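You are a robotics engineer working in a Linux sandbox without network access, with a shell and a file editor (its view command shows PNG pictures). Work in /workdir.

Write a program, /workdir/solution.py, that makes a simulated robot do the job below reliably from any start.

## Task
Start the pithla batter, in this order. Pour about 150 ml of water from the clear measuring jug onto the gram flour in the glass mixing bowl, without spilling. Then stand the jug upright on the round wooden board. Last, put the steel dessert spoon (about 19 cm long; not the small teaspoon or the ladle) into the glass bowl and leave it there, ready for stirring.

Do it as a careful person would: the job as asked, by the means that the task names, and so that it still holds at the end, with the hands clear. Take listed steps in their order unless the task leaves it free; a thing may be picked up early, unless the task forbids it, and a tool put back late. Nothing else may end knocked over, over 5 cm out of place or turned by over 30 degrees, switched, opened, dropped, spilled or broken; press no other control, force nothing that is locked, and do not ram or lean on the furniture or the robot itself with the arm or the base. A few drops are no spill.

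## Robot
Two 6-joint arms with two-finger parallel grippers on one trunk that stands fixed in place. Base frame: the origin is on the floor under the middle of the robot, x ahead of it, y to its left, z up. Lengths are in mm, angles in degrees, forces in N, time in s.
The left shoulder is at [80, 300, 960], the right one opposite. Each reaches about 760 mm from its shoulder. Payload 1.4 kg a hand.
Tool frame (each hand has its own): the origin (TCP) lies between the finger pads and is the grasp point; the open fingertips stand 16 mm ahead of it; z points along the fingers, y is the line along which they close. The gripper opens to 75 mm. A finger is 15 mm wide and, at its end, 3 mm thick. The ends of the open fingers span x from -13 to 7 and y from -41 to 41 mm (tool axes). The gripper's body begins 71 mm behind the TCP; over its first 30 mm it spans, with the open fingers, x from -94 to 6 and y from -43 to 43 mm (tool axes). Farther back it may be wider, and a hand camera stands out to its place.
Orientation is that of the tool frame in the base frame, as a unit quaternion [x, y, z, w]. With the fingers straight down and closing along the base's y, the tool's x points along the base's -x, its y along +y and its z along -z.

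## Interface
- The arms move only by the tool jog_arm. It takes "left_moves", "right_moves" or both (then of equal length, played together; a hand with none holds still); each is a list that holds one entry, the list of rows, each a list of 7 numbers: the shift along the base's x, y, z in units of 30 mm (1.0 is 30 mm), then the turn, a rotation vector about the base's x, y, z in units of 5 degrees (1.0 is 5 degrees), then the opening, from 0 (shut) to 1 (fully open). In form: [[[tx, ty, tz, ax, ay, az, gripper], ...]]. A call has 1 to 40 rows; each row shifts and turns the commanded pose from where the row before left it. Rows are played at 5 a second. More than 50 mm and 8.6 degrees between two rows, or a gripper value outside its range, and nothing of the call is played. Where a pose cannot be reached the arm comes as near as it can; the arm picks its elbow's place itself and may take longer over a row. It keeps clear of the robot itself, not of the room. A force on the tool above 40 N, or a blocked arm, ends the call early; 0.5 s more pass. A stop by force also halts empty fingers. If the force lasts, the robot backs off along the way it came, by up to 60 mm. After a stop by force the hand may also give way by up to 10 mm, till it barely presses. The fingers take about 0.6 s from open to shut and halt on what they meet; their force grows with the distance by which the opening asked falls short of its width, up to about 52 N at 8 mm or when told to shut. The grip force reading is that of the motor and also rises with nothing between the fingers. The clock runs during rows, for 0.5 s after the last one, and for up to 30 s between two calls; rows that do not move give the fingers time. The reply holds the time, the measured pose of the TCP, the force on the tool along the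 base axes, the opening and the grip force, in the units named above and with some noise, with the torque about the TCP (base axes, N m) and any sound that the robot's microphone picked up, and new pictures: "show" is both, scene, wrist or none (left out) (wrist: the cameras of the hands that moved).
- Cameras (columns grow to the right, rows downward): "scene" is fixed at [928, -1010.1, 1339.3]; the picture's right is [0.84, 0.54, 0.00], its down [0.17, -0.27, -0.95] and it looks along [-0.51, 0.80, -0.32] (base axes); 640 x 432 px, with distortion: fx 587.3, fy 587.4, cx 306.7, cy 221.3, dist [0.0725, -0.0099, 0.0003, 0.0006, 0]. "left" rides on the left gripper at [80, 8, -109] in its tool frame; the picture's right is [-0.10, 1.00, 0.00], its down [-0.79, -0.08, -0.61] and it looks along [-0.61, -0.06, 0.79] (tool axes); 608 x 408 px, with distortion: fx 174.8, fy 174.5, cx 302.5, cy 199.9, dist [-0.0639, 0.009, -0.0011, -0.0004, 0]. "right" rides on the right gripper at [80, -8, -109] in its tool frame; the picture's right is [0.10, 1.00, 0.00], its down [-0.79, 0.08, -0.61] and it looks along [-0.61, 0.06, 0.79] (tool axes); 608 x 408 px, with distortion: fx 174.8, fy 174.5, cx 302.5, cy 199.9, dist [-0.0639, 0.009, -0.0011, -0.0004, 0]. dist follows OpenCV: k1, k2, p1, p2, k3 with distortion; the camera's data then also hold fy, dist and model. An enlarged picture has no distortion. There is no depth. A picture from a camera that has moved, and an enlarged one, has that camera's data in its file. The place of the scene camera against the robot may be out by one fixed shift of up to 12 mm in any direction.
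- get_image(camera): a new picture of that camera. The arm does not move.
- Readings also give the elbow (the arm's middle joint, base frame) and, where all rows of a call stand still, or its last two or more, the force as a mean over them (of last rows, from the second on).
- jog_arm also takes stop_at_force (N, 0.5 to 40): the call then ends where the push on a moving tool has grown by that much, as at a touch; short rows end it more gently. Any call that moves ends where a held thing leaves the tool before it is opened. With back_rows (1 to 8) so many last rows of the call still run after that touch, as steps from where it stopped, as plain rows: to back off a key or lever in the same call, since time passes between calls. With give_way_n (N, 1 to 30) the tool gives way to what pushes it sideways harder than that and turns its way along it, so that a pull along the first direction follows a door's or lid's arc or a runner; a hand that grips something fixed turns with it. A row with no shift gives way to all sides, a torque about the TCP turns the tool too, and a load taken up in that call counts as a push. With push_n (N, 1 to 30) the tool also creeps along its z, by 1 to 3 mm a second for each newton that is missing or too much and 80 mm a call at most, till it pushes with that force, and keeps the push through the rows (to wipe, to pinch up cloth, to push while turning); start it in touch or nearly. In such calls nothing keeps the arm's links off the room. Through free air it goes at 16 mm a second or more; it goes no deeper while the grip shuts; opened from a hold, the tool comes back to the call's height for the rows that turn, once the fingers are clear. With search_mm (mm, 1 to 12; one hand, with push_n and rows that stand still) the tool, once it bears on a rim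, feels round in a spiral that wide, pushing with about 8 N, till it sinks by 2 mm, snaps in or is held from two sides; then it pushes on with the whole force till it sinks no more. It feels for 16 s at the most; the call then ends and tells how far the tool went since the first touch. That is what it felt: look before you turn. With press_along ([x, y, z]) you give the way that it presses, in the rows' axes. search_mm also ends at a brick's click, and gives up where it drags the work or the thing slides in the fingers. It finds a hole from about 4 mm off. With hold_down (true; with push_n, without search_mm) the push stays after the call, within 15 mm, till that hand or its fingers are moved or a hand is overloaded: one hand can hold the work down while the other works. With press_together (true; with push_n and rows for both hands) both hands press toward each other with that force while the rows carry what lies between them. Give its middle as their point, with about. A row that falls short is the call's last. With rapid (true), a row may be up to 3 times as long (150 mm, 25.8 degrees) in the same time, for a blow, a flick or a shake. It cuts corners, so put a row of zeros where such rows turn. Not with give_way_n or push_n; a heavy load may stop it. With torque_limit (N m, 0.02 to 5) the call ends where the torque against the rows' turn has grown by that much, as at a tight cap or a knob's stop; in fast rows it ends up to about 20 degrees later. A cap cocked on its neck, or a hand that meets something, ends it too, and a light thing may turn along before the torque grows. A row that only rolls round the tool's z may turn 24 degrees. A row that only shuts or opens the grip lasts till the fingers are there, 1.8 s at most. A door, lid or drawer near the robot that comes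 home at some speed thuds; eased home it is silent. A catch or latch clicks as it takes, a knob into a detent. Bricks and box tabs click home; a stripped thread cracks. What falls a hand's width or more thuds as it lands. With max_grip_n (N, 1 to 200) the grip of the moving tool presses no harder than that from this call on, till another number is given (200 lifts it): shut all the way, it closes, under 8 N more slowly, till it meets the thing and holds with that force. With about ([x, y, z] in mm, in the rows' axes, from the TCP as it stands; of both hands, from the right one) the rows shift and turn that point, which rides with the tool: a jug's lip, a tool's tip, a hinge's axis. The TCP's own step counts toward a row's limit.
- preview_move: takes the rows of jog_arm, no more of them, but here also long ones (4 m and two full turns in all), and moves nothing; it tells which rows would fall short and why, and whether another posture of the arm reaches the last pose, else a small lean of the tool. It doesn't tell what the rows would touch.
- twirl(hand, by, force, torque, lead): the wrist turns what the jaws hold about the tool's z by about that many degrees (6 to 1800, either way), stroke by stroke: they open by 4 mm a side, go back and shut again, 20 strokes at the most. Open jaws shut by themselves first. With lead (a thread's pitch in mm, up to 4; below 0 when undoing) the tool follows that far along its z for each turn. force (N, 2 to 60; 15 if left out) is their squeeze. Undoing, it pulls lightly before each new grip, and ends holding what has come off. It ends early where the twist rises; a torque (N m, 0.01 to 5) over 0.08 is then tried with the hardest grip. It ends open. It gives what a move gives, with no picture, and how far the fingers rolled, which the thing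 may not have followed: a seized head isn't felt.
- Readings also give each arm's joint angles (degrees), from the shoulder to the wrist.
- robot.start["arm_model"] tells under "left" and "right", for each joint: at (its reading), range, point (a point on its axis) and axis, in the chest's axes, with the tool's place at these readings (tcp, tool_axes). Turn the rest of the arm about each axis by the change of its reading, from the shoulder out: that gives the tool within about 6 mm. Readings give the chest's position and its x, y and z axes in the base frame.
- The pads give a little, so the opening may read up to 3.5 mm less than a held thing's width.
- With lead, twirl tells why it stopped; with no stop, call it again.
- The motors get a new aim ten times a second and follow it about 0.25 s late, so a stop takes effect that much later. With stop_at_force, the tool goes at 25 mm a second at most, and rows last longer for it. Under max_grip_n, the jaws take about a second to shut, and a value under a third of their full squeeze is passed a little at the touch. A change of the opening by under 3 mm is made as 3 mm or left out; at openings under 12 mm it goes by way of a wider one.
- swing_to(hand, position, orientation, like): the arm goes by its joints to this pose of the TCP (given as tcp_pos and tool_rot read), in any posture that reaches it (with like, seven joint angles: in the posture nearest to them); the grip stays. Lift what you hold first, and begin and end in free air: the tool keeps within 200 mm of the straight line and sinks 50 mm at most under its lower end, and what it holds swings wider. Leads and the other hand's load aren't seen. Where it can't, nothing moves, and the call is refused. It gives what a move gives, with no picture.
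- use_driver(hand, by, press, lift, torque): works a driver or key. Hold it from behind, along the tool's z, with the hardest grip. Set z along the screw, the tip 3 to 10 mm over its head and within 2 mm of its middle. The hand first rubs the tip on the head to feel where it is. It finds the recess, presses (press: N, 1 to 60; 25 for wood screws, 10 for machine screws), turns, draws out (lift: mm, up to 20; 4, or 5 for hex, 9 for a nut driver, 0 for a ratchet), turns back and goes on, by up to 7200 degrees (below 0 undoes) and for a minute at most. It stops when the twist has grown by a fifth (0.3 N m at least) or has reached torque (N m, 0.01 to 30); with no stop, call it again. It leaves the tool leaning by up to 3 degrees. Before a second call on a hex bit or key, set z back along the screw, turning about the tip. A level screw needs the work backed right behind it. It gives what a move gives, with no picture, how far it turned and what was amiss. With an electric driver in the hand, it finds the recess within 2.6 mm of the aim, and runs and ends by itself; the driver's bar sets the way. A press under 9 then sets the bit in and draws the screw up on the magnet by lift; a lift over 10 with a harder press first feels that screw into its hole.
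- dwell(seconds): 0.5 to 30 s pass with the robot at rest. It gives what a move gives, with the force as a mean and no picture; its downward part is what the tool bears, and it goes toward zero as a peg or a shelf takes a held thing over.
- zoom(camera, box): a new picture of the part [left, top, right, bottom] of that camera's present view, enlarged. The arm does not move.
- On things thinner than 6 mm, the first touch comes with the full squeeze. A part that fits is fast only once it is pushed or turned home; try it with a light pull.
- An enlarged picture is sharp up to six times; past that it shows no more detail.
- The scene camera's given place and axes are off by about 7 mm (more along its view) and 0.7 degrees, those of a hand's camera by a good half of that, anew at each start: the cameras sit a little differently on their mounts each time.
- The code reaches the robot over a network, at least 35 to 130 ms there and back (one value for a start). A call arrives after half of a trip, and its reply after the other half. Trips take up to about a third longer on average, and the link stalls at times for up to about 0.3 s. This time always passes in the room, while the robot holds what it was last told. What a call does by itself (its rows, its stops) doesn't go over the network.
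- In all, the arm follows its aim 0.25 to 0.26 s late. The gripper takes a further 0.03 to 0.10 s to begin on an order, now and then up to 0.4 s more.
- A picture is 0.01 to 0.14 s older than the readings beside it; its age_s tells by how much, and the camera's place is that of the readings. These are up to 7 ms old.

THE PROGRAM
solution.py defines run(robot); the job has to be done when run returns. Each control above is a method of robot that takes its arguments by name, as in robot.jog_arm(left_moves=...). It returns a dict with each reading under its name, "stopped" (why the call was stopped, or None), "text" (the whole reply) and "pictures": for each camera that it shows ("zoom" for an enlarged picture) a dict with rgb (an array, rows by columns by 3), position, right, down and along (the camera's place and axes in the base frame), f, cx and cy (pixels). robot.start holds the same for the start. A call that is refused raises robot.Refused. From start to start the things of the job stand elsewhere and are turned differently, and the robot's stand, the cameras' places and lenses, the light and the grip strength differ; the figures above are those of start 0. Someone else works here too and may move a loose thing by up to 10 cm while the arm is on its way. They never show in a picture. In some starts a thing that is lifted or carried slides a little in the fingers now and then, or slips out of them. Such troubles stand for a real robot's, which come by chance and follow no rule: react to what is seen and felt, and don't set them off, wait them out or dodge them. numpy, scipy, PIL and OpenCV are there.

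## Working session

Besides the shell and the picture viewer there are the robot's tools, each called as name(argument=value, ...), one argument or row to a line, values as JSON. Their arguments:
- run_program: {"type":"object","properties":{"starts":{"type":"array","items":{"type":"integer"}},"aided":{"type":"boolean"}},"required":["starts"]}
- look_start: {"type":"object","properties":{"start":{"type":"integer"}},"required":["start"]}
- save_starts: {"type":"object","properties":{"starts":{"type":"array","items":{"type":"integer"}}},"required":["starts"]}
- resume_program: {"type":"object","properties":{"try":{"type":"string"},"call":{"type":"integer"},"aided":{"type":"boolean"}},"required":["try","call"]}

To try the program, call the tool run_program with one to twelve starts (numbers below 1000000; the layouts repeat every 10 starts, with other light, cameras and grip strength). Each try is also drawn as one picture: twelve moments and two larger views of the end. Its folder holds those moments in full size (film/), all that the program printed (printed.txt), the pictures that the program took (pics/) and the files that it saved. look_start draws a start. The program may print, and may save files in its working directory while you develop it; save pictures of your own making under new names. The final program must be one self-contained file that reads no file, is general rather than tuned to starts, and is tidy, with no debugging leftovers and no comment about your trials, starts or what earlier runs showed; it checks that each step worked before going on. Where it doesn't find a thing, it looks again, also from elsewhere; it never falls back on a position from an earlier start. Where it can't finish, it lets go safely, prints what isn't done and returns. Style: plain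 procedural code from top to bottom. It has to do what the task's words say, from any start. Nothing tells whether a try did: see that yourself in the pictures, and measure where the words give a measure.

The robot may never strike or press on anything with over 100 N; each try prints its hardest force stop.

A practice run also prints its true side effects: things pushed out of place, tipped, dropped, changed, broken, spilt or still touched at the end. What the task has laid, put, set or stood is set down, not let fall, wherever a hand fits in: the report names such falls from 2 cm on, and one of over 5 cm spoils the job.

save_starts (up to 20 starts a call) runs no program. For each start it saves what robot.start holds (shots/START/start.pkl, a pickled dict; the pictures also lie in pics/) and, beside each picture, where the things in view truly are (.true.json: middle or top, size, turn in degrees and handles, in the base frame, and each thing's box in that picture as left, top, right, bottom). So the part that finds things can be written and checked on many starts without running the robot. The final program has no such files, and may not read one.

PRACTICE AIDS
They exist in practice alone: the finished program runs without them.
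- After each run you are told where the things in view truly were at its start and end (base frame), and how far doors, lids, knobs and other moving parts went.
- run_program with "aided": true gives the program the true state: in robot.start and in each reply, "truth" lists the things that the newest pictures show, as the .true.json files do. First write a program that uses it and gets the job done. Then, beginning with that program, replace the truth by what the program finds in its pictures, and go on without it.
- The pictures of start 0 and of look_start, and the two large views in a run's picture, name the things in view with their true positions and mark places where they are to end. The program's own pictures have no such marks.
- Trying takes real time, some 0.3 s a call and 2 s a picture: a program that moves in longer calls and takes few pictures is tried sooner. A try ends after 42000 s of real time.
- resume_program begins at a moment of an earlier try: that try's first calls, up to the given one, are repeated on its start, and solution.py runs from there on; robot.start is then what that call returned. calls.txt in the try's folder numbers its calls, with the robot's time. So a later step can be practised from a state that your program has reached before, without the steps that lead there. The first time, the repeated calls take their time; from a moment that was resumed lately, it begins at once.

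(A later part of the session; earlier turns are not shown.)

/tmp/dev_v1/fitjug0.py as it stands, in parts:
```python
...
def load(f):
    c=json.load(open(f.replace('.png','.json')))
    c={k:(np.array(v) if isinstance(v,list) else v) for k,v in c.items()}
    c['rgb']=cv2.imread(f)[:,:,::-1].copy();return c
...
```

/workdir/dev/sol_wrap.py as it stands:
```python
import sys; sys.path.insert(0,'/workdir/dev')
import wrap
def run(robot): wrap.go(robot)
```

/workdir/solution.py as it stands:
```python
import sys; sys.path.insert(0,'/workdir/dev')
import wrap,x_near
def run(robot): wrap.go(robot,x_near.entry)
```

run_program(
  starts=[4,14,8,18,11,26],
  aided=true,
)

```text
start 4: the program ran to its end; ended at 133 s after 127 calls; force stops 0; side effects: none; picture: runs/016_start4/film.png
truly, at the start (base frame, mm): measuring jug middle [436.0, -158.0, 922.0], turned -175.0 degrees; glass mixing bowl middle [455.0, 92.0, 890.0], turned 152.0 degrees; round rolling board middle [461.0, -502.0, 861.0], turned -175.0 degrees; spoon middle [407.0, 274.0, 859.0], turned -1.0 degrees; big burner knob middle [606.0, -440.0, 906.0], turned to 0.0 degrees (shut 0.0, open 170.0); teaspoon middle [678.0, 185.0, 857.0], turned 88.0 degrees; spice box lid middle [695.0, 380.0, 857.0], turned -90.0 degrees; pot cupboard drawer middle [620.0, -140.0, 726.0], slid to 0.0 (shut 0.0, open 575.0); ladle middle [650.0, -30.0, 894.0], turned -86.0 degrees; kitchen scale tare button middle [632.0, 571.0, 869.0], slid to -0.0 (shut 0.0, open 2.0); chopped onion bowl middle [750.0, 170.0, 868.0], turned -90.0 degrees; top brown cabinet drawer middle [621.0, 600.0, 728.0], slid to 0.0 (shut 0.0, open 575.0); chopped green chilli bowl middle [745.0, 75.0, 868.0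], turned -90.0 degrees; big burner pan support middle [795.0, -440.0, 964.0], turned -90.0 degrees; steel kadai pan middle [795.0, -440.0, 1036.0], turned -65.0 degrees
truly, at the end (base frame, mm): measuring jug middle [436.0, -158.0, 922.0], turned -175.0 degrees; glass mixing bowl middle [455.0, 92.0, 890.0], turned 152.0 degrees; round rolling board middle [461.0, -502.0, 861.0], turned -175.0 degrees; spoon middle [428.0, 105.0, 909.0], turned -13.0 degrees; big burner knob middle [606.0, -440.0, 906.0], turned to 0.0 degrees (shut 0.0, open 170.0)
truly, parts that move: big burner knob turns from 0 (shut) to 170 (open) degrees: 0 at the start, 0 to 0 on the way, 0 at the end; pot cupboard drawer slides from 0 (shut) to 575 (open) mm: 0 at the start, 0 to 0 on the way, 0 at the end; kitchen scale tare button slides from 0 (shut) to 2 (open) mm: -0 at the start, -0 to -0 on the way, -0 at the end; top brown cabinet drawer slides from 0 (shut) to 575 (open) mm: 0 at the start, 0 to 0 on the way, 0 at the end
Trying again, because the spoon was not where it was expected.
RESULT True

start 14: the program ran to its end; ended at 161 s after 147 calls; force stops 0; side effects: none; picture: runs/016_start14/film.png
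truly, at the start (base frame, mm): measuring jug middle [436.0, -158.0, 922.0], turned -175.0 degrees; glass mixing bowl middle [455.0, 92.0, 890.0], turned 152.0 degrees; round rolling board middle [461.0, -502.0, 861.0], turned -175.0 degrees; spoon middle [407.0, 274.0, 859.0], turned -1.0 degrees; big burner knob middle [606.0, -440.0, 906.0], turned to 0.0 degrees (shut 0.0, open 170.0); spice box lid middle [695.0, 380.0, 857.0], turned -90.0 degrees; pot cupboard drawer middle [620.0, -140.0, 726.0], slid to 0.0 (shut 0.0, open 575.0); ladle middle [650.0, -30.0, 894.0], turned -86.0 degrees; kitchen scale tare button middle [632.0, 571.0, 869.0], slid to -0.0 (shut 0.0, open 2.0); chopped onion bowl middle [750.0, 170.0, 868.0], turned -90.0 degrees; top brown cabinet drawer middle [621.0, 600.0, 728.0], slid to 0.0 (shut 0.0, open 575.0); chopped green chilli bowl middle [745.0, 75.0, 868.0], turned -90.0 degrees; big burner pan support middle [795.0, -440.0, 964.0], turned -90.0 degrees; steel kadai pan middle [795.0, -440.0, 1036.0], turned -65.0 degrees
truly, at the end (base frame, mm): measuring jug middle [436.0, -158.0, 922.0], turned -175.0 degrees; glass mixing bowl middle [455.0, 92.0, 890.0], turned 152.0 degrees; round rolling board middle [461.0, -502.0, 861.0], turned -175.0 degrees; spoon middle [463.0, 128.0, 908.0], turned -92.0 degrees; big burner knob middle [606.0, -440.0, 906.0], turned to 0.0 degrees (shut 0.0, open 170.0)
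truly, parts that move: big burner knob turns from 0 (shut) to 170 (open) degrees: 0 at the start, 0 to 0 on the way, 0 at the end; pot cupboard drawer slides from 0 (shut) to 575 (open) mm: 0 at the start, 0 to 0 on the way, 0 at the end; kitchen scale tare button slides from 0 (shut) to 2 (open) mm: -0 at the start, -0 to -0 on the way, -0 at the end; top brown cabinet drawer slides from 0 (shut) to 575 (open) mm: 0 at the start, 0 to 0 on the way, 0 at the end
RESULT True

start 8: the program ran to its end; ended at 132 s after 124 calls; force stops 0; side effects: none; picture: runs/016_start8/film.png
truly, at the start (base frame, mm): measuring jug middle [524.0, -254.0, 922.0], turned -8.0 degrees; glass mixing bowl middle [493.0, -66.0, 890.0], turned 4.0 degrees; round rolling board middle [550.0, -539.0, 861.0], turned -22.0 degrees; spoon middle [490.0, 102.0, 859.0], turned 24.0 degrees; kitchen scale tare button middle [682.0, 477.0, 869.0], slid to -0.0 (shut 0.0, open 2.0); spice box lid middle [745.0, 286.0, 857.0], turned -90.0 degrees; teaspoon middle [728.0, 91.0, 857.0], turned 88.0 degrees; big burner knob middle [656.0, -490.0, 906.0], turned to 0.0 degrees (shut 0.0, open 170.0); top brown cabinet drawer middle [671.0, 550.0, 728.0], slid to 0.0 (shut 0.0, open 575.0); pot cupboard drawer middle [670.0, -190.0, 726.0], slid to 0.0 (shut 0.0, open 575.0); ladle middle [700.0, -124.0, 894.0], turned -86.0 degrees; kitchen scale middle [765.0, 536.0, 859.0], turned -87.0 degrees
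truly, at the end (base frame, mm): measuring jug middle [524.0, -254.0, 922.0], turned -8.0 degrees; glass mixing bowl middle [493.0, -66.0, 890.0], turned 4.0 degrees; round rolling board middle [550.0, -539.0, 861.0], turned -22.0 degrees; spoon middle [462.0, -85.0, 907.0], turned 39.0 degrees
truly, parts that move: kitchen scale tare button slides from 0 (shut) to 2 (open) mm: -0 at the start, -0 to -0 on the way, -0 at the end; big burner knob turns from 0 (shut) to 170 (open) degrees: 0 at the start, 0 to 0 on the way, 0 at the end; top brown cabinet drawer slides from 0 (shut) to 575 (open) mm: 0 at the start, 0 to 0 on the way, 0 at the end; pot cupboard drawer slides from 0 (shut) to 575 (open) mm: 0 at the start, 0 to 0 on the way, 0 at the end
RESULT True

start 18: the program ran to its end; ended at 182 s after 173 calls; force stops 0; side effects: none; picture: runs/016_start18/film.png
truly, at the start (base frame, mm): measuring jug middle [524.0, -254.0, 922.0], turned -8.0 degrees; glass mixing bowl middle [493.0, -66.0, 890.0], turned 4.0 degrees; round rolling board middle [550.0, -539.0, 861.0], turned -22.0 degrees; spoon middle [490.0, 102.0, 859.0], turned 24.0 degrees; kitchen scale tare button middle [682.0, 477.0, 869.0], slid to -0.0 (shut 0.0, open 2.0); spice box lid middle [745.0, 286.0, 857.0], turned -90.0 degrees; teaspoon middle [728.0, 91.0, 857.0], turned 88.0 degrees; big burner knob middle [656.0, -490.0, 906.0], turned to 0.0 degrees (shut 0.0, open 170.0); top brown cabinet drawer middle [671.0, 550.0, 728.0], slid to 0.0 (shut 0.0, open 575.0); pot cupboard drawer middle [670.0, -190.0, 726.0], slid to 0.0 (shut 0.0, open 575.0); ladle middle [700.0, -124.0, 894.0], turned -86.0 degrees; kitchen scale middle [765.0, 536.0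, 859.0], turned -87.0 degrees
truly, at the end (base frame, mm): measuring jug middle [524.0, -254.0, 922.0], turned -8.0 degrees; glass mixing bowl middle [493.0, -66.0, 890.0], turned 4.0 degrees; round rolling board middle [550.0, -539.0, 861.0], turned -22.0 degrees; spoon middle [465.0, -88.0, 907.0], turned 37.0 degrees
truly, parts that move: kitchen scale tare button slides from 0 (shut) to 2 (open) mm: -0 at the start, -0 to -0 on the way, -0 at the end; big burner knob turns from 0 (shut) to 170 (open) degrees: 0 at the start, 0 to 0 on the way, 0 at the end; top brown cabinet drawer slides from 0 (shut) to 575 (open) mm: 0 at the start, 0 to 0 on the way, 0 at the end; pot cupboard drawer slides from 0 (shut) to 575 (open) mm: 0 at the start, 0 to 0 on the way, 0 at the end
Trying again, because the spoon was not where it was expected.
RESULT True

start 11: the program ran to its end; ended at 115 s after 99 calls; force stops 0; side effects: none; picture: runs/016_start11/film.png
truly, at the start (base frame, mm): measuring jug middle [582.0, -15.0, 922.0], turned -76.0 degrees; glass mixing bowl middle [570.0, 201.0, 890.0], turned -8.0 degrees; round rolling board middle [602.0, -325.0, 861.0], turned -130.0 degrees; spoon middle [586.0, 401.0, 859.0], turned -46.0 degrees; teaspoon middle [775.0, 315.0, 857.0], turned 88.0 degrees; big burner knob middle [756.0, -440.0, 906.0], turned to 0.0 degrees (shut 0.0, open 170.0); pot cupboard drawer middle [770.0, -140.0, 726.0], slid to 0.0 (shut 0.0, open 575.0); spice box lid middle [792.0, 510.0, 857.0], turned -90.0 degrees
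truly, at the end (base frame, mm): measuring jug middle [582.0, -15.0, 922.0], turned -76.0 degrees; glass mixing bowl middle [570.0, 201.0, 890.0], turned -8.0 degrees; round rolling board middle [602.0, -325.0, 861.0], turned -130.0 degrees; spoon middle [604.0, 209.0, 907.0], turned -168.0 degrees
truly, parts that move: big burner knob turns from 0 (shut) to 170 (open) degrees: 0 at the start, 0 to 0 on the way, 0 at the end; pot cupboard drawer slides from 0 (shut) to 575 (open) mm: 0 at the start, 0 to 0 on the way, 0 at the end; top brown cabinet drawer slides from 0 (shut) to 575 (open) mm: 0 at the start, 0 to 0 on the way, 0 at the end; second brown cabinet drawer slides from 0 (shut) to 575 (open) mm: 0 at the start, 0 to 0 on the way, 0 at the end; kitchen scale tare button slides from 0 (shut) to 2 (open) mm: -0 at the start, -0 to -0 on the way, -0 at the end
Trying again, because the spoon was not where it was expected.
RESULT True

start 26: the program ran to its end; ended at 125 s after 114 calls; force stops 0; side effects: none; picture: runs/016_start26/film.png
truly, at the start (base frame, mm): measuring jug middle [601.0, -129.0, 922.0], turned -158.0 degrees; glass mixing bowl middle [570.0, 99.0, 890.0], turned -21.0 degrees; round rolling board middle [599.0, -405.0, 861.0], turned 146.0 degrees; spoon middle [606.0, 358.0, 859.0], turned -26.0 degrees; big burner knob middle [756.0, -340.0, 906.0], turned to 0.0 degrees (shut 0.0, open 170.0); teaspoon middle [828.0, 234.0, 857.0], turned 88.0 degrees
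truly, at the end (base frame, mm): measuring jug middle [601.0, -129.0, 922.0], turned -158.0 degrees; glass mixing bowl middle [570.0, 99.0, 890.0], turned -21.0 degrees; round rolling board middle [599.0, -405.0, 861.0], turned 146.0 degrees; spoon middle [557.0, 133.0, 908.0], turned -89.0 degrees
truly, parts that move: big burner knob turns from 0 (shut) to 170 (open) degrees: 0 at the start, 0 to 0 on the way, 0 at the end; kitchen scale tare button slides from 0 (shut) to 2 (open) mm: -0 at the start, -0 to -0 on the way, -0 at the end; top brown cabinet drawer slides from 0 (shut) to 575 (open) mm: 0 at the start, 0 to 0 on the way, 0 at the end; second brown cabinet drawer slides from 0 (shut) to 575 (open) mm: 0 at the start, 0 to 0 on the way, 0 at the end; pot cupboard drawer slides from 0 (shut) to 575 (open) mm: 0 at the start, 0 to 0 on the way, 0 at the end
RESULT True
```

```bash
cd /workdir && for s in 4 14 8 18 11 26; do echo == $s; grep -vE "spot . bowl|unsettled|mount|joint 4|RESULT" runs/016_start$s/log.txt | sed "s/Trying again, because//; s/{'centre': //; s/'//g; s/\.0,/,/g" | grep -vE "see_spoon 0.[6-9]|touch True" | cut -c1-105 ; done
```

```text
== 4
 14  16.7 spot l spoon 0.91 0.91 (471,266,854)-1 d(1,-7)0
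SETUP kind 0 to [384.6 189.3 854.1] 33.54862472689418
 14  16.7 PICK spoon left a-140 lean0 [0.64, 0, -0.77] room 19 clear 23
 20  21.3 MOVED spoon [407, 274, 859.0] [416, 253, 859.0]
 21  23.4 MOVED spoon [416, 253, 859.0] [429, 217, 859.0]
 23  25.2 PRINT  the spoon was not where it was expected.
 30  32.7 spot l spoon 0.91 0.91 (491,216,858)3 d(-1,-6)-1
SETUP kind 0 to [389.9 192.5 857.9] 30.687186768632536
 30  32.7 PICK spoon left a-140 lean0 [0.64, 0, -0.77] room 27 clear 26
 51  52.3 grip 11.4
SETUP DONE [402, 209, 859.0], yaw: 31, tilt: 0} [455, 92, 890.0]
 70  72.5 spot l spoon 0.92 0.89 (455,236,858)30 d(-1,-5)-1
 70  72.5 PICK spoon left a-82 lean-12 [0.57, -0.17, -0.8] room 36 clear 13
 91  92.4 grip 7.2
115 120.0 LAID bearing -15 cost 0.1 [428, 105, 909.0], yaw: -13, tilt: 30}
123 126.0 spot l spoon 0.36 0.31 0.35 0.52 0.31 0.41 None
126 130.7 SPOON_IS_IN 0.58
== 14
 14  16.3 spot l spoon 0.91 0.91 (472,266,854)-1 d(2,-7)0
SETUP kind 1 to [425.9 196.2 853.8] 13.382203014456998
 14  16.3 PICK spoon left a-66 lean-36 [0.26, -0.57, -0.78] room 50 clear 38
 36  37.5 grip 5.8
SETUP DONE [433, 209, 859.0], yaw: 27, tilt: 17} [455, 92, 890.0]
 53  57.0 spot l spoon 0.90 0.86 (488,232,856)26 d(-1,-6)-1
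 53  57.0 PICK spoon left a-52 lean-36 [-0.09, -0.59, -0.81] room 42 clear 16
 80  83.0 grip 4.2
 87  91.3 DREW [422, 273, 859.0], yaw: 30, tilt: 4}
 93  98.2 spot l spoon 0.90 0.90 (476,297,856)29 d(-1,-7)-1
 93  98.2 PICK spoon left a-52 lean0 [0.57, 0, -0.82] room 49 clear 37
114 118.1 grip 5.3
135 146.5 LAID bearing -90 cost 0.2 [463, 128, 908.0], yaw: -91, tilt: 34}
143 154.0 spot l spoon 0.35 0.29 0.33 0.38 0.29 0.44 None
146 158.6 SPOON_IS_IN 0.65
== 8
 14  16.5 spot l spoon 0.87 0.87 (551,123,855)22 d(3,-5)-2
SETUP kind 0 to [451.7  46.7 854.7] 20.476509314155905
 14  16.5 PICK spoon right a-140 lean0 [0.64, 0, -0.77] room 36 clear 22
 47  46.8 grip 10.8
SETUP DONE [451, 56, 859.0], yaw: 20, tilt: 1} [493, -66, 890.0]
 67  68.4 spot l spoon 0.86 0.88 (513,74,856)18 d(3,-4)-2
 67  68.4 PICK spoon left a-82 lean-12 [0.57, -0.17, -0.8] room 49 clear 22
 89  90.0 grip 7.1
112 117.2 LAID bearing 30 cost 0.7 [462, -85, 907.0], yaw: 39, tilt: 34}
120 124.0 spot l spoon 0.28 0.25 0.27 0.28 0.27 0.51 None
123 128.7 SPOON_IS_IN 0.52
== 18
 14  16.2 spot l spoon 0.88 0.89 (550,123,855)22 d(3,-5)-2
SETUP kind 1 to [492.5  46.5 854.6] 0.45253382211580734
 14  16.2 PICK spoon right a-140 lean0 [0.64, 0, -0.77] room 37 clear 23
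 37  37.9 grip 11.0
SETUP DONE [496, 57, 859.0], yaw: 0, tilt: 0} [493, -66, 890.0]
 58  60.4 spot l spoon 0.87 0.84 (566,50,852)-1 d(7,-7)-1
 58  60.4 PICK spoon right a-140 lean0 [0.64, 0, -0.77] room 32 clear 12
 84  84.5 grip 11.0
 99  99.1 DREW [470, 113, 859.0], yaw: 0, tilt: 4}
105 107.2 spot l spoon 0.89 0.89 (534,110,856)-1 d(1,-3)-1
105 107.2 PICK spoon left a-82 lean0 [0.57, 0, -0.82] room 48 clear 36
112 115.0 MOVED spoon [470, 113, 859.0] [466, 43, 859.0]
114 116.7 PRINT  the spoon was not where it was expected.
121 124.6 spot l spoon 0.84 0.91 (529,51,856)11 d(1,-4)-0
121 124.6 PICK spoon left a-82 lean-12 [0.57, -0.17, -0.8] room 50 clear 13
140 143.6 grip 6.9
161 168.6 LAID bearing 30 cost 0.7 [465, -88, 907.0], yaw: 37, tilt: 34}
169 175.2 spot l spoon 0.28 0.24 0.27 0.29 0.26 0.30 None
172 179.7 SPOON_IS_IN 0.53
== 11
 14  17.3 spot l spoon 0.85 0.88 (632,356,856)-45 d(2,0)1
SETUP kind 1 to [579.7 315.  855.9] -4.943920119515005
 14  17.3 PICK spoon left a-140 lean0 [0.64, 0, -0.77] room 27 clear 24
 22  26.9 MOVED spoon [586, 401, 859.0] [608, 470, 859.0]
 23  27.8 MOVED spoon [608, 470, 859.0] [618, 500, 859.0]
 27  31.1 PRINT  the spoon was not where it was expected.
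 34  40.2 spot l spoon 0.76 0.76 (654,448,856)-58 d(5,3)3
no setup 27.293191486945776
SETUP DONE [618, 500, 859.0], yaw: -61, tilt: 17} [570, 201, 890.0]
 39  44.6 spot l spoon 0.74 0.78 (655,447,855)-59 d(7,2)2
 39  44.6 PICK spoon left a-66 lean-12 [0.09, 0.21, -0.97] room 19 clear 53
 60  68.5 grip 6.6
 87 101.7 LAID bearing -165 cost 0.3 [604, 209, 907.0], yaw: -168, tilt: 34}
 95 107.8 spot l spoon 0.38 0.33 0.26 0.26 0.38 0.34 None
 98 112.5 SPOON_IS_IN 0.66
== 26
 14  16.4 spot l spoon 0.88 0.86 (666,333,855)-25 d(4,3)1
SETUP kind 2 to [699.6 380.2 854.3] -25.461567740504968
 14  16.4 PICK spoon left a-140 lean0 [0.64, 0, -0.77] room 39 clear 22
 36  37.1 grip 11.0
SETUP DONE [696, 374, 859.0], yaw: -26, tilt: 17} [570, 99, 890.0]
 55  58.4 spot l spoon 0.56 0.81 (757,350,855)-26 d(5,4)-0
 55  58.4 PICK spoon left a-82 lean12 [0.57, 0.17, -0.8] room 18 clear 23
 76  79.7 grip 7.2
101 106.3 MOVED spoon [571, 132, 907.0] [557, 133, 908.0]
102 109.2 LAID bearing -90 cost 0.6 [557, 133, 908.0], yaw: -89, tilt: 33}
110 117.1 spot l spoon 0.29 0.33 0.29 0.21 0.28 0.29 None
113 121.7 SPOON_IS_IN 0.63
```

```bash
cd /workdir && cp dev/sol_wrap.py solution.py
cat > dev/brief.sh <<'E'
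# brief.sh RUNPREFIX : one block per start
for d in /workdir/runs/$1_start*; do echo "== ${d##*/}"; grep -E "PRINT|WATER|TIPPED|PICK|SET|MOVED|CRASH|HOOKERR|STOP|LAID|IS_IN|DREW|None$|unsettled" $d/log.txt | grep -vE "joint 4 at its end|spot l spoon.*None" | sed "s/Trying again, because//; s/{'centre': //; s/'//g; s/\.0,/,/g" | cut -c1-${2:-110}; done
E
```

```text
(no output)
```

run_program(
  starts=[30,31,32,33,34,35,36,58,39],
  aided=true,
)

```text
start 30: the program ran to its end; ended at 480 s after 429 calls; force stops 0; side effects: none; picture: runs/017_start30/film.png
truly, at the start (base frame, mm): measuring jug middle [533.0, -189.0, 922.0], turned 88.0 degrees; glass mixing bowl middle [466.0, 46.0, 890.0], turned 10.0 degrees; round rolling board middle [512.0, -496.0, 861.0], turned 132.0 degrees; spoon middle [522.0, 350.0, 859.0], turned 158.0 degrees; teaspoon middle [728.0, 208.0, 857.0], turned 88.0 degrees; spice box lid middle [745.0, 403.0, 857.0], turned -90.0 degrees; big burner knob middle [656.0, -440.0, 906.0], turned to 0.0 degrees (shut 0.0, open 170.0); kitchen scale tare button middle [682.0, 594.0, 869.0], slid to -0.0 (shut 0.0, open 2.0); chopped onion bowl middle [800.0, 193.0, 868.0], turned -90.0 degrees; pot cupboard drawer middle [670.0, -140.0, 726.0], slid to 0.0 (shut 0.0, open 575.0); top brown cabinet drawer middle [671.0, 600.0, 728.0], slid to 0.0 (shut 0.0, open 575.0); chopped green chilli bowl middle [795.0, 98.0, 868.0], turned -90.0 degrees
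truly, at the end (base frame, mm): measuring jug middle [498.0, -509.0, 944.0], turned -119.0 degrees; glass mixing bowl middle [466.0, 46.0, 890.0], turned 10.0 degrees; round rolling board middle [511.0, -502.0, 861.0], turned 132.0 degrees; spoon middle [483.0, 15.0, 907.0], turned 104.0 degrees
truly, parts that move: big burner knob turns from 0 (shut) to 170 (open) degrees: 0 at the start, 0 to 0 on the way, 0 at the end; kitchen scale tare button slides from 0 (shut) to 2 (open) mm: -0 at the start, -0 to -0 on the way, -0 at the end; pot cupboard drawer slides from 0 (shut) to 575 (open) mm: 0 at the start, 0 to 0 on the way, 0 at the end; top brown cabinet drawer slides from 0 (shut) to 575 (open) mm: 0 at the start, 0 to 0 on the way, 0 at the end; small burner knob turns from 0 (shut) to 170 (open) degrees: 0 at the start, 0 to 0 on the way, 0 at the end; second brown cabinet drawer slides from 0 (shut) to 575 (open) mm: 0 at the start, 0 to 0 on the way, 0 at the end
Trying again, because the jug slipped out of the fingers.
Trying again, because the spoon was not where it was expected.
Trying again, because the spoon slipped out of the fingers.
Done: 150 ml are poured, the jug stands on the board and the spoon is in the bowl.

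start 31: the program ran to its end; ended at 305 s after 269 calls; force stops 0; side effects: none; picture: runs/017_start31/film.png
truly, at the start (base frame, mm): measuring jug middle [582.0, -15.0, 922.0], turned -77.0 degrees; glass mixing bowl middle [570.0, 201.0, 890.0], turned -8.0 degrees; round rolling board middle [602.0, -325.0, 861.0], turned -130.0 degrees; spoon middle [586.0, 401.0, 859.0], turned -46.0 degrees; teaspoon middle [775.0, 315.0, 857.0], turned 88.0 degrees; big burner knob middle [756.0, -440.0, 906.0], turned to 0.0 degrees (shut 0.0, open 170.0); pot cupboard drawer middle [770.0, -140.0, 726.0], slid to 0.0 (shut 0.0, open 575.0); spice box lid middle [792.0, 510.0, 857.0], turned -90.0 degrees
truly, at the end (base frame, mm): measuring jug middle [587.0, -329.0, 944.0], turned -168.0 degrees; glass mixing bowl middle [570.0, 201.0, 890.0], turned -8.0 degrees; round rolling board middle [602.0, -325.0, 861.0], turned -130.0 degrees; spoon middle [568.0, 236.0, 907.0], turned -95.0 degrees
truly, parts that move: big burner knob turns from 0 (shut) to 170 (open) degrees: 0 at the start, 0 to 0 on the way, 0 at the end; pot cupboard drawer slides from 0 (shut) to 575 (open) mm: 0 at the start, 0 to 0 on the way, 0 at the end; top brown cabinet drawer slides from 0 (shut) to 575 (open) mm: 0 at the start, 0 to 0 on the way, 0 at the end; kitchen scale tare button slides from 0 (shut) to 2 (open) mm: -0 at the start, -0 to -0 on the way, -0 at the end; second brown cabinet drawer slides from 0 (shut) to 575 (open) mm: 0 at the start, 0 to 0 on the way, 0 at the end
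Done: 162 ml are poured, the jug stands on the board and the spoon is in the bowl.

start 32: the program ran to its end; ended at 440 s after 380 calls; force stops 0; side effects: none; picture: runs/017_start32/film.png
truly, at the start (base frame, mm): measuring jug middle [488.0, -65.0, 922.0], turned 32.0 degrees; glass mixing bowl middle [494.0, 151.0, 890.0], turned 94.0 degrees; round rolling board middle [522.0, -372.0, 861.0], turned 122.0 degrees; spoon middle [494.0, 457.0, 859.0], turned -129.0 degrees; big burner knob middle [656.0, -440.0, 906.0], turned to 0.0 degrees (shut 0.0, open 170.0); pot cupboard drawer middle [670.0, -140.0, 726.0], slid to 0.0 (shut 0.0, open 575.0); teaspoon middle [685.0, 315.0, 857.0], turned 88.0 degrees; ladle middle [657.0, 100.0, 894.0], turned -86.0 degrees; spice box lid middle [702.0, 510.0, 857.0], turned -90.0 degrees
truly, at the end (base frame, mm): measuring jug middle [513.0, -386.0, 944.0], turned -108.0 degrees; glass mixing bowl middle [493.0, 153.0, 890.0], turned 94.0 degrees; round rolling board middle [522.0, -372.0, 861.0], turned 122.0 degrees; spoon middle [495.0, 116.0, 908.0], turned 99.0 degrees
truly, parts that move: big burner knob turns from 0 (shut) to 170 (open) degrees: 0 at the start, 0 to 0 on the way, 0 at the end; pot cupboard drawer slides from 0 (shut) to 575 (open) mm: 0 at the start, 0 to 0 on the way, 0 at the end; small burner knob turns from 0 (shut) to 170 (open) degrees: 0 at the start, 0 to 0 on the way, 0 at the end; kitchen scale tare button slides from 0 (shut) to 2 (open) mm: -0 at the start, -0 to -0 on the way, -0 at the end; top brown cabinet drawer slides from 0 (shut) to 575 (open) mm: 0 at the start, 0 to 0 on the way, 0 at the end; second brown cabinet drawer slides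 from 0 (shut) to 575 (open) mm: 0 at the start, 0 to 0 on the way, 0 at the end
Done: 148 ml are poured, the jug stands on the board and the spoon is in the bowl.

start 33: the program ran to its end; ended at 338 s after 306 calls; force stops 0; side effects: none; picture: runs/017_start33/film.png
truly, at the start (base frame, mm): measuring jug middle [458.0, 25.0, 922.0], turned 14.0 degrees; glass mixing bowl middle [481.0, 271.0, 890.0], turned 1.0 degrees; round rolling board middle [484.0, -246.0, 861.0], turned 82.0 degrees; spoon middle [476.0, 510.0, 859.0], turned 130.0 degrees; big burner knob middle [656.0, -390.0, 906.0], turned to 0.0 degrees (shut 0.0, open 170.0); teaspoon middle [677.0, 365.0, 857.0], turned 88.0 degrees; ladle middle [649.0, 150.0, 894.0], turned -86.0 degrees; chopped green chilli bowl middle [744.0, 255.0, 868.0], turned -90.0 degrees; chopped onion bowl middle [749.0, 350.0, 868.0], turned -90.0 degrees; pot cupboard drawer middle [670.0, -90.0, 726.0], slid to 0.0 (shut 0.0, open 575.0)
truly, at the end (base frame, mm): measuring jug middle [471.0, -235.0, 944.0], turned 144.0 degrees; glass mixing bowl middle [481.0, 271.0, 890.0], turned 1.0 degrees; round rolling board middle [484.0, -246.0, 861.0], turned 82.0 degrees; spoon middle [489.0, 239.0, 907.0], turned 105.0 degrees; big burner knob middle [656.0, -390.0, 906.0], turned to 0.0 degrees (shut 0.0, open 170.0)
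truly, parts that move: big burner knob turns from 0 (shut) to 170 (open) degrees: 0 at the start, 0 to 0 on the way, 0 at the end; pot cupboard drawer slides from 0 (shut) to 575 (open) mm: 0 at the start, 0 to 0 on the way, 0 at the end; kitchen scale tare button slides from 0 (shut) to 2 (open) mm: -0 at the start, -0 to -0 on the way, -0 at the end; top brown cabinet drawer slides from 0 (shut) to 575 (open) mm: 0 at the start, 0 to 0 on the way, 0 at the end; second brown cabinet drawer slides from 0 (shut) to 575 (open) mm: 0 at the start, 0 to 0 on the way, 0 at the end
Done: 156 ml are poured, the jug stands on the board and the spoon is in the bowl.

start 34: the program ran to its end; ended at 1179 s after 983 calls; force stops 0; side effects: water jug tipped; spilled 189 ml or g; water jug was dropped, not set down; something was spilt; picture: runs/017_start34/film.png
truly, at the start (base frame, mm): measuring jug middle [436.0, -158.0, 922.0], turned -175.0 degrees; glass mixing bowl middle [455.0, 92.0, 890.0], turned 152.0 degrees; round rolling board middle [461.0, -502.0, 861.0], turned -175.0 degrees; spoon middle [407.0, 274.0, 859.0], turned -1.0 degrees; big burner knob middle [606.0, -440.0, 906.0], turned to 0.0 degrees (shut 0.0, open 170.0); teaspoon middle [678.0, 185.0, 857.0], turned 88.0 degrees; spice box lid middle [695.0, 380.0, 857.0], turned -90.0 degrees; pot cupboard drawer middle [620.0, -140.0, 726.0], slid to 0.0 (shut 0.0, open 575.0); ladle middle [650.0, -30.0, 894.0], turned -86.0 degrees; kitchen scale tare button middle [632.0, 571.0, 869.0], slid to -0.0 (shut 0.0, open 2.0); chopped onion bowl middle [750.0, 170.0, 868.0], turned -90.0 degrees; top brown cabinet drawer middle [621.0, 600.0, 728.0], slid to 0.0 (shut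 0.0, open 575.0); chopped green chilli bowl middle [745.0, 75.0, 868.0], turned -90.0 degrees; big burner pan support middle [795.0, -440.0, 964.0], turned -90.0 degrees; steel kadai pan middle [795.0, -440.0, 1036.0], turned -65.0 degrees
truly, at the end (base frame, mm): measuring jug middle [403.0, -236.0, 898.0], turned -36.0 degrees; glass mixing bowl middle [455.0, 92.0, 890.0], turned 152.0 degrees; round rolling board middle [461.0, -502.0, 861.0], turned -175.0 degrees; spoon middle [407.0, 274.0, 859.0], turned -1.0 degrees; big burner knob middle [606.0, -440.0, 906.0], turned to 0.0 degrees (shut 0.0, open 170.0)
truly, parts that move: big burner knob turns from 0 (shut) to 170 (open) degrees: 0 at the start, 0 to 0 on the way, 0 at the end; pot cupboard drawer slides from 0 (shut) to 575 (open) mm: 0 at the start, 0 to 0 on the way, -0 at the end; kitchen scale tare button slides from 0 (shut) to 2 (open) mm: -0 at the start, -0 to -0 on the way, -0 at the end; top brown cabinet drawer slides from 0 (shut) to 575 (open) mm: 0 at the start, 0 to 0 on the way, 0 at the end; small burner knob turns from 0 (shut) to 170 (open) degrees: 0 at the start, 0 to 0 on the way, 0 at the end
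Trying again, because the jug slipped out of the fingers.
Trying again, because the jug was not found.
Trying again, because the jug was not found.
Trying again, because the jug was not found.
Trying again, because the jug was not found.
Trying again, because the jug was not found.
Trying again, because the jug was not found.
Trying again, because the jug was not found.
Trying again, because the jug was not found.
Trying again, because the jug was not found.
Trying again, because the jug was not found.
Trying again, because the jug was not found.
Not done: 127 ml are poured; the jug was not seen on the board, and the spoon is not in the bowl.

start 35: the program ran to its end; ended at 391 s after 345 calls; force stops 0; side effects: ladle was pushed out of place; picture: runs/017_start35/film.png
truly, at the start (base frame, mm): measuring jug middle [485.0, 5.0, 922.0], turned -15.0 degrees; glass mixing bowl middle [453.0, 234.0, 890.0], turned 97.0 degrees; round rolling board middle [503.0, -381.0, 861.0], turned -49.0 degrees; spoon middle [479.0, 517.0, 859.0], turned 81.0 degrees; teaspoon middle [678.0, 353.0, 857.0], turned 88.0 degrees; big burner knob middle [606.0, -440.0, 906.0], turned to 0.0 degrees (shut 0.0, open 170.0); top brown cabinet drawer middle [621.0, 600.0, 728.0], slid to 0.0 (shut 0.0, open 575.0); spice box lid middle [695.0, 548.0, 857.0], turned -90.0 degrees; chopped onion bowl middle [750.0, 338.0, 868.0], turned -90.0 degrees; pot cupboard drawer middle [620.0, -140.0, 726.0], slid to 0.0 (shut 0.0, open 575.0); chopped green chilli bowl middle [745.0, 243.0, 868.0], turned -90.0 degrees; kitchen scale tare button middle [632.0, 739.0, 869.0], slid to -0.0 (shut 0.0, open 2.0); second brown cabinet drawer middle [621.0, 600.0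, 584.0], slid to 0.0 (shut 0.0, open 575.0); ladle middle [650.0, 138.0, 894.0], turned -86.0 degrees
truly, at the end (base frame, mm): measuring jug middle [519.0, -401.0, 944.0], turned -85.0 degrees; glass mixing bowl middle [453.0, 236.0, 890.0], turned 98.0 degrees; round rolling board middle [503.0, -381.0, 861.0], turned -49.0 degrees; spoon middle [419.0, 227.0, 909.0], turned 6.0 degrees; big burner knob middle [606.0, -440.0, 906.0], turned to 0.0 degrees (shut 0.0, open 170.0)
truly, parts that move: big burner knob turns from 0 (shut) to 170 (open) degrees: 0 at the start, 0 to 0 on the way, 0 at the end; top brown cabinet drawer slides from 0 (shut) to 575 (open) mm: 0 at the start, 0 to 0 on the way, 0 at the end; pot cupboard drawer slides from 0 (shut) to 575 (open) mm: 0 at the start, 0 to 0 on the way, 0 at the end; kitchen scale tare button slides from 0 (shut) to 2 (open) mm: -0 at the start, -0 to -0 on the way, -0 at the end; second brown cabinet drawer slides from 0 (shut) to 575 (open) mm: 0 at the start, 0 to 0 on the way, 0 at the end; small burner knob turns from 0 (shut) to 170 (open) degrees: 0 at the start, 0 to 0 on the way, 0 at the end
Trying again, because the jug slipped out of the fingers.
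Done: 184 ml are poured, the jug stands on the board and the spoon is in the bowl.

start 36: the program ran to its end; ended at 441 s after 427 calls; force stops 0; side effects: water jug was dropped, not set down; picture: runs/017_start36/film.png
truly, at the start (base frame, mm): measuring jug middle [601.0, -129.0, 922.0], turned -158.0 degrees; glass mixing bowl middle [570.0, 99.0, 890.0], turned -21.0 degrees; round rolling board middle [599.0, -405.0, 861.0], turned 146.0 degrees; spoon middle [606.0, 358.0, 859.0], turned -26.0 degrees; big burner knob middle [756.0, -340.0, 906.0], turned to 0.0 degrees (shut 0.0, open 170.0); teaspoon middle [828.0, 234.0, 857.0], turned 88.0 degrees
truly, at the end (base frame, mm): measuring jug middle [557.0, -115.0, 922.0], turned -60.0 degrees; glass mixing bowl middle [570.0, 99.0, 890.0], turned -21.0 degrees; round rolling board middle [599.0, -405.0, 861.0], turned 146.0 degrees; spoon middle [606.0, 358.0, 859.0], turned -26.0 degrees; ladle middle [800.0, 19.0, 894.0], turned -86.0 degrees; big burner knob middle [756.0, -340.0, 906.0], turned to 0.0 degrees (shut 0.0, open 170.0); pot cupboard drawer middle [770.0, -40.0, 726.0], slid to 0.0 (shut 0.0, open 575.0)
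truly, parts that move: big burner knob turns from 0 (shut) to 170 (open) degrees: 0 at the start, 0 to 0 on the way, 0 at the end; pot cupboard drawer slides from 0 (shut) to 575 (open) mm: 0 at the start, 0 to 0 on the way, 0 at the end
Trying again, because the right arm was stopped: stopped in row 18 (right hand): the arm was blocked; the commanded pose is now the measured one.
Trying again, because the right hand was held back.
Trying again, because the jug was not where it was expected.
Trying again, because the jug was not where it was expected.
Trying again, because the right hand was held back.
Trying again, because the jug was not where it was expected.
Trying again, because the jug was not where it was expected.
Trying again, because the jug was not where it was expected.
Trying again, because the jug was not where it was expected.
Trying again, because the jug was not where it was expected.
Trying again, because the jug was not where it was expected.
Trying again, because the jug was not where it was expected.
Trying again, because the jug was not where it was expected.
Not done: 120 ml are poured; the jug was not seen on the board, and the spoon is not in the bowl.

start 58: the program ran to its end; ended at 436 s after 389 calls; force stops 0; side effects: none; picture: runs/017_start58/film.png
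truly, at the start (base frame, mm): measuring jug middle [524.0, -254.0, 922.0], turned -8.0 degrees; glass mixing bowl middle [493.0, -66.0, 890.0], turned 4.0 degrees; round rolling board middle [550.0, -539.0, 861.0], turned -22.0 degrees; spoon middle [490.0, 102.0, 859.0], turned 24.0 degrees; kitchen scale tare button middle [682.0, 477.0, 869.0], slid to -0.0 (shut 0.0, open 2.0); spice box lid middle [745.0, 286.0, 857.0], turned -90.0 degrees; teaspoon middle [728.0, 91.0, 857.0], turned 88.0 degrees; big burner knob middle [656.0, -490.0, 906.0], turned to 0.0 degrees (shut 0.0, open 170.0); top brown cabinet drawer middle [671.0, 550.0, 728.0], slid to 0.0 (shut 0.0, open 575.0); pot cupboard drawer middle [670.0, -190.0, 726.0], slid to 0.0 (shut 0.0, open 575.0); ladle middle [700.0, -124.0, 894.0], turned -86.0 degrees; kitchen scale middle [765.0, 536.0, 859.0], turned -87.0 degrees
truly, at the end (base frame, mm): measuring jug middle [552.0, -555.0, 944.0], turned -121.0 degrees; glass mixing bowl middle [491.0, -62.0, 890.0], turned 4.0 degrees; round rolling board middle [550.0, -539.0, 861.0], turned -22.0 degrees; spoon middle [461.0, -76.0, 907.0], turned 34.0 degrees
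truly, parts that move: kitchen scale tare button slides from 0 (shut) to 2 (open) mm: -0 at the start, -0 to -0 on the way, -0 at the end; big burner knob turns from 0 (shut) to 170 (open) degrees: 0 at the start, 0 to 0 on the way, 0 at the end; top brown cabinet drawer slides from 0 (shut) to 575 (open) mm: 0 at the start, 0 to 0 on the way, 0 at the end; pot cupboard drawer slides from 0 (shut) to 575 (open) mm: 0 at the start, 0 to 0 on the way, 0 at the end; small burner knob turns from 0 (shut) to 170 (open) degrees: 0 at the start, 0 to 0 on the way, 0 at the end
Trying again, because the right arm was stopped: stopped in row 1 (right hand): the arm was blocked; the commanded pose is now the measured one.
Trying again, because the right arm was stopped: stopped in row 1 (right hand): the arm was blocked; the commanded pose is now the measured one.
Trying again, because the spoon was not where it was expected.
Done: 152 ml are poured, the jug stands on the board and the spoon is in the bowl.

start 39: the program ran to its end; ended at 409 s after 351 calls; force stops 0; side effects: none; picture: runs/017_start39/film.png
truly, at the start (base frame, mm): measuring jug middle [444.0, -58.0, 922.0], turned 87.0 degrees; glass mixing bowl middle [456.0, 169.0, 890.0], turned -6.0 degrees; round rolling board middle [518.0, -317.0, 861.0], turned 119.0 degrees; spoon middle [447.0, 447.0, 859.0], turned -60.0 degrees; teaspoon middle [663.0, 315.0, 857.0], turned 88.0 degrees; big burner knob middle [656.0, -440.0, 906.0], turned to 0.0 degrees (shut 0.0, open 170.0); spice box lid middle [680.0, 510.0, 857.0], turned -90.0 degrees; chopped onion bowl middle [735.0, 300.0, 868.0], turned -90.0 degrees; pot cupboard drawer middle [670.0, -140.0, 726.0], slid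 to 0.0 (shut 0.0, open 575.0); ladle middle [635.0, 100.0, 894.0], turned -86.0 degrees; chopped green chilli bowl middle [730.0, 205.0, 868.0], turned -90.0 degrees
truly, at the end (base frame, mm): measuring jug middle [522.0, -332.0, 944.0], turned -97.0 degrees; glass mixing bowl middle [456.0, 169.0, 890.0], turned -6.0 degrees; round rolling board middle [518.0, -317.0, 861.0], turned 119.0 degrees; spoon middle [464.0, 137.0, 907.0], turned 103.0 degrees
truly, parts that move: big burner knob turns from 0 (shut) to 170 (open) degrees: 0 at the start, 0 to 0 on the way, 0 at the end; pot cupboard drawer slides from 0 (shut) to 575 (open) mm: 0 at the start, 0 to 0 on the way, 0 at the end; kitchen scale tare button slides from 0 (shut) to 2 (open) mm: -0 at the start, -0 to -0 on the way, -0 at the end; top brown cabinet drawer slides from 0 (shut) to 575 (open) mm: 0 at the start, 0 to 0 on the way, 0 at the end; second brown cabinet drawer slides from 0 (shut) to 575 (open) mm: 0 at the start, 0 to 0 on the way, 0 at the end
Trying again, because the spoon slipped out of the fingers.
Trying again, because the spoon was not where it was expected.
Done: 152 ml are poured, the jug stands on the board and the spoon is in the bowl.
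```

```bash
cd /workdir
grep -vE "spot|   water|mount|joint 4" runs/017_start34/log.txt | cut -c1-175 | head -42
```

```text
 16  18.0 PICK right a-106 az -10 room 44
 19  23.5 see_jug 0.47 (455,-151,854)-175 d(5,6)-0
 23  27.1 see_jug 0.54 (456,-152,854)-174 d(6,4)1
 28  33.9 grip 6.8
 31  36.3 held 0.63 tilt 2.2 (4) read 4.0 w6.8 G r53 a-111 z125 az161 p42 tip [ 516. -136. 1007.] dc [5. 7. 6.]
 36  47.5 held 0.56 tilt 2.1 (3) read 1.5 w6.8 G r55 a-111 z126 az159 p41 tip [ 444.  -43. 1085.] dc [-5.  3.  1.]
 43  53.6 SET right [ 456. -112.  850.] -84
 45  54.8 held 0.56 tilt 1.5 (2) read 2.4 w6.8 G r55 a-110 z126 az159 p41 tip [ 447.  -41. 1016.] dc [-5.  5.  2.]
 56  64.0 touch True from 995 to 978 thing z 853 [ 4.7 -1.4  2.9] w6.8
 67  76.3 PICK right a-38 az -38 room 37
 70  80.0 see_jug 0.62 (475,-112,854)-88 d(8,4)-0
 76  85.1 see_jug 0.68 (473,-112,855)-88 d(6,4)-0
 79  90.2 grip 7.2
 82  92.7 held 0.63 tilt 4.9 (5) read 3.5 w7.2 G r55 a-40 z121 az46 p41 tip [ 452.  -42. 1008.] dc [8. 4. 5.]
 86  97.6 held 0.58 tilt 1.0 (2) read 3.3 w7.2 G r55 a-39 z122 az46 p41 tip [ 469.  -40. 1093.] dc [7. 4. 6.]
 89 100.6 held 0.59 tilt 1.4 (2) read 3.3 w6.8 G r55 a-39 z121 az46 p42 tip [ 469.  -38. 1091.] dc [7. 5. 4.]
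 92 103.6 held 0.58 tilt 1.4 (2) read 3.3 w6.8 G r55 a-39 z122 az47 p41 tip [ 469.  -38. 1091.] dc [7. 5. 4.]
 92 103.6 WATER 303
100 116.1 held 0.68 tilt 55.5 (56) read 52.0 w6.4 G r56 a-40 z124 az49 p42 tip [ 474.   85. 1001.] dc [ 1.  5. -2.]
113 126.9 creep goal 57.33 read 57.38 tilt 60.7 w6.4
115 127.7 held 0.64 tilt 60.9 (61) read 57.4 w6.4 G r56 a-40 z124 az49 p42 tip [ 463.   91. 1002.] dc [ 1.  5. -3.]
119 131.5 creep goal 59.65 read 59.62 tilt 63.0 w6.4
121 132.2 held 0.64 tilt 63.3 (63) read 59.8 w6.4 G r56 a-40 z123 az48 p42 tip [ 463.   91. 1003.] dc [ 1.  6. -3.]
124 135.3 creep goal 60.77 read 60.92 tilt 64.5 w6.4
127 147.0 TIPPED left 303 missing 150 None -> 60.92 [123.4   6.4]
130 149.2 held 0.72 tilt 3.7 (3) read 1.1 w6.0 G r56 a-39 z122 az50 p43 tip [ 475.  -39. 1103.] dc [8. 3. 4.]
133 152.2 held 0.73 tilt 4.0 (3) read 1.1 w6.0 G r56 a-39 z122 az50 p43 tip [ 475.  -38. 1101.] dc [8. 4. 2.]
136 155.1 held 0.74 tilt 3.5 (3) read 1.1 w6.0 G r56 a-39 z122 az50 p43 tip [ 476.  -40. 1104.] dc [8. 3. 3.]
136 155.1 WATER 190
144 168.4 held 0.62 tilt 62.0 (62) read 55.9 w5.2 G r55 a-41 z126 az52 p46 tip [474.  84. 995.] dc [ 2.  5. -2.]
152 175.8 creep goal 56.19 read 56.49 tilt 62.5 w5.2
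154 176.5 held 0.66 tilt 63.0 (63) read 56.5 w5.2 G r57 a-39 z125 az52 p46 tip [463.  85. 982.] dc [ 1.  6. -4.]
157 179.6 creep goal 57.50 read 57.55 tilt 64.1 w5.2
159 180.4 held 0.64 tilt 63.4 (64) read 57.5 w5.2 G r56 a-40 z126 az52 p46 tip [464.  86. 983.] dc [ 1.  5. -3.]
162 183.4 creep goal 58.51 read 58.66 tilt 64.5 w5.2
165 194.9 TIPPED left 190 missing 37 60.92 -> 58.69 [125.7   5.2]
168 197.1 held 0.68 tilt 9.7 (10) read 4.6 w3.6 G r56 a-38 z128 az55 p54 tip [ 478.  -37. 1087.] dc [7. 4. 3.]
171 200.0 held 0.67 tilt 9.8 (10) read 4.6 w3.6 G r57 a-39 z129 az56 p54 tip [ 479.  -37. 1088.] dc [8. 4. 4.]
174 203.0 held 0.67 tilt 9.7 (10) read 4.6 w3.6 G r57 a-39 z129 az55 p54 tip [ 479.  -37. 1088.] dc [8. 3. 3.]
174 203.0 WATER 176
178 207.9 held 0.71 tilt 3.0 (3) read 14.4 w3.2 G r56 a-39 z131 az57 p57 tip [ 439.  -47. 1085.] dc [5. 5. 4.]
185 213.9 SET right [ 459. -109.  850.] -72
```

View /workdir/runs/017_start34/film.png

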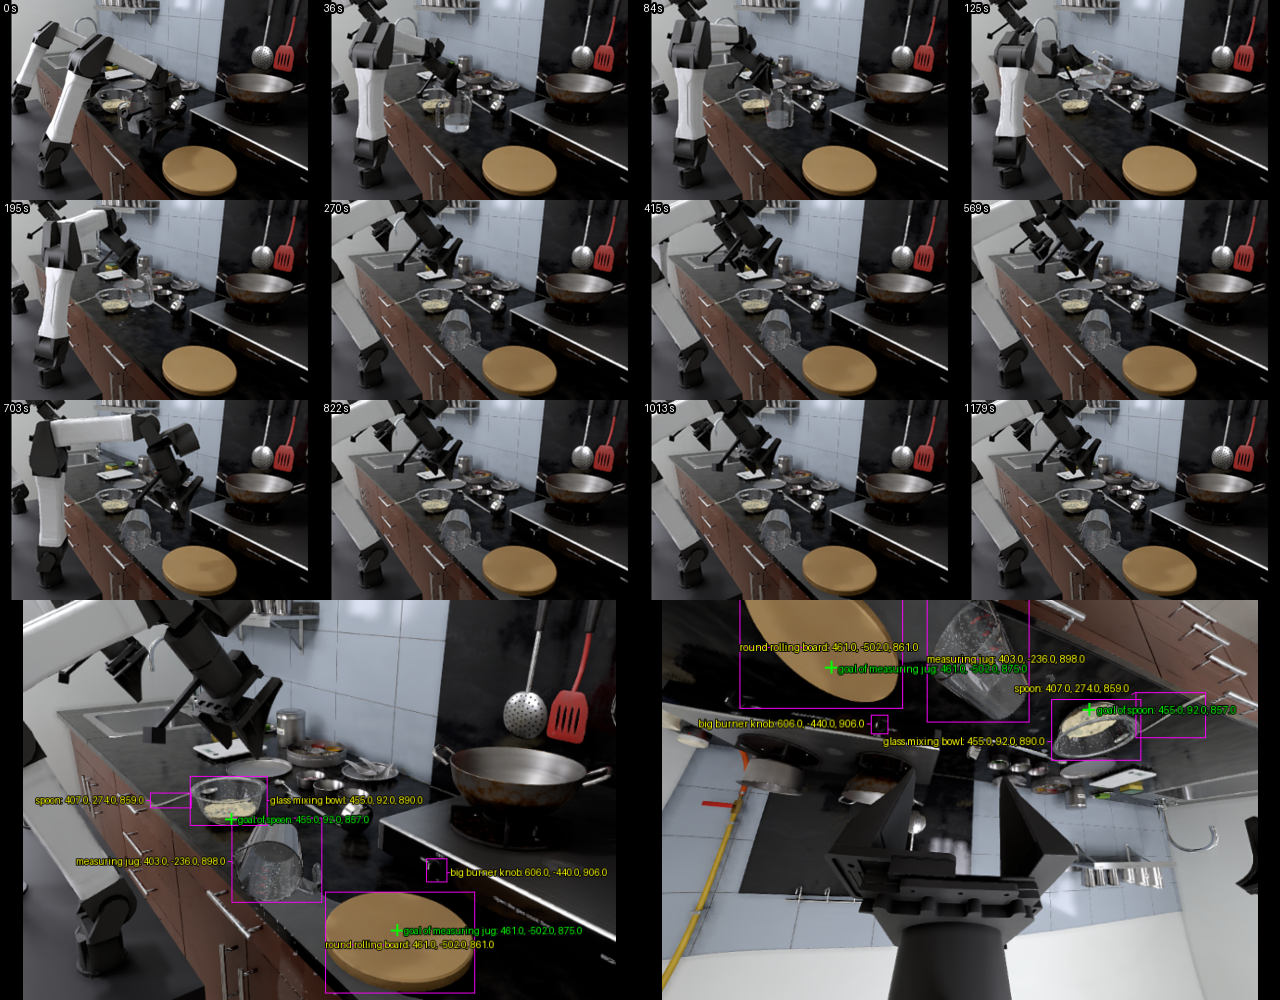

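```bash
cd /workdir && grep -vE "spot|   water|mount|joint 4" runs/017_start34/log.txt | cut -c1-175 | sed -n 43,56p; python3 - <<'E'
import pickle,glob
for run in ('runs/017_start34','runs/017_start35','runs/017_start30','runs/017_start36'):
    C=pickle.load(open(run+'/calls.pkl','rb'));print(run);last=None;out=[]
    for n,(name,k,r) in enumerate(C,1):
        if name!='jog_arm': continue
        for s in ('right',):
            w=r[s+'_grip_width']
            if (w<12 or (last or 99)<12) and (last is None or abs(w-last)>0.15): out.append('%d@%.0fs:%.1f'%(n,r['time'],w))
            last=w
    print(' '.join(out))
E
```

```text
187 215.1 held 0.72 tilt 0.8 (1) read 16.9 w3.2 G r57 a-39 z131 az58 p57 tip [ 435.  -40. 1024.] dc [6. 6. 5.]
199 225.3 touch True from 1003 to 989 thing z 859 [0.7 1.4 8.1] w3.2
211 239.6 PICK right a-38 az -22 room 48
214 242.6 see_jug 0.57 (461,-108,854)-72 d(6,6)-0
217 245.2 see_jug 0.68 (460,-108,855)-72 d(5,6)-0
220 250.3 grip 7.2
223 252.9 held 0.61 tilt 4.4 (5) read 3.7 w7.2 G r55 a-37 z121 az50 p41 tip [ 424.  -45. 1004.] dc [6. 6. 6.]
  call 224 STOP stopped in row 7 (right hand): the held thing left the tool; the commanded pose is now the measured one ['heard: thud', 'stopped in row 7 (right hand): the hel
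224 255.9 PRINT Trying again, because the jug slipped out of the fingers.
296 346.6 PRINT Trying again, because the jug was not found.
368 432.9 PRINT Trying again, because the jug was not found.
436 516.8 PRINT Trying again, because the jug was not found.
504 602.7 PRINT Trying again, because the jug was not found.
573 686.3 PRINT Trying again, because the jug was not found.
runs/017_start34
28@34s:6.8 57@66s:44.8 79@90s:7.2 87@100s:6.8 96@113s:6.4 127@147s:6.0 139@163s:5.2 165@195s:3.6 175@206s:3.2 200@227s:44.8 220@250s:7.2 224@256s:0.0
runs/017_start35
26@31s:8.0 27@33s:6.8 30@36s:6.5 31@41s:5.7 54@60s:44.5 208@230s:6.8 209@232s:6.5 212@236s:0.0 241@272s:7.6 254@293s:6.8 273@309s:44.8
runs/017_start30
27@32s:7.2 32@46s:7.0 59@66s:45.1 83@92s:6.0 84@94s:3.4 85@95s:3.1 87@98s:0.0 104@118s:6.7 128@145s:6.5 130@147s:6.7 131@148s:6.5 132@148s:6.7 139@154s:6.5 141@156s:44.4 161@180s:6.7 177@199s:5.8 222@252s:5.5 235@271s:5.0 247@285s:4.6 307@350s:44.4
runs/017_start36
26@33s:6.8 27@35s:6.6 31@44s:6.3 36@49s:6.1 55@66s:45.2 78@94s:7.1 95@115s:6.6 125@147s:5.4 126@151s:4.8 186@230s:4.4 196@238s:33.3
```

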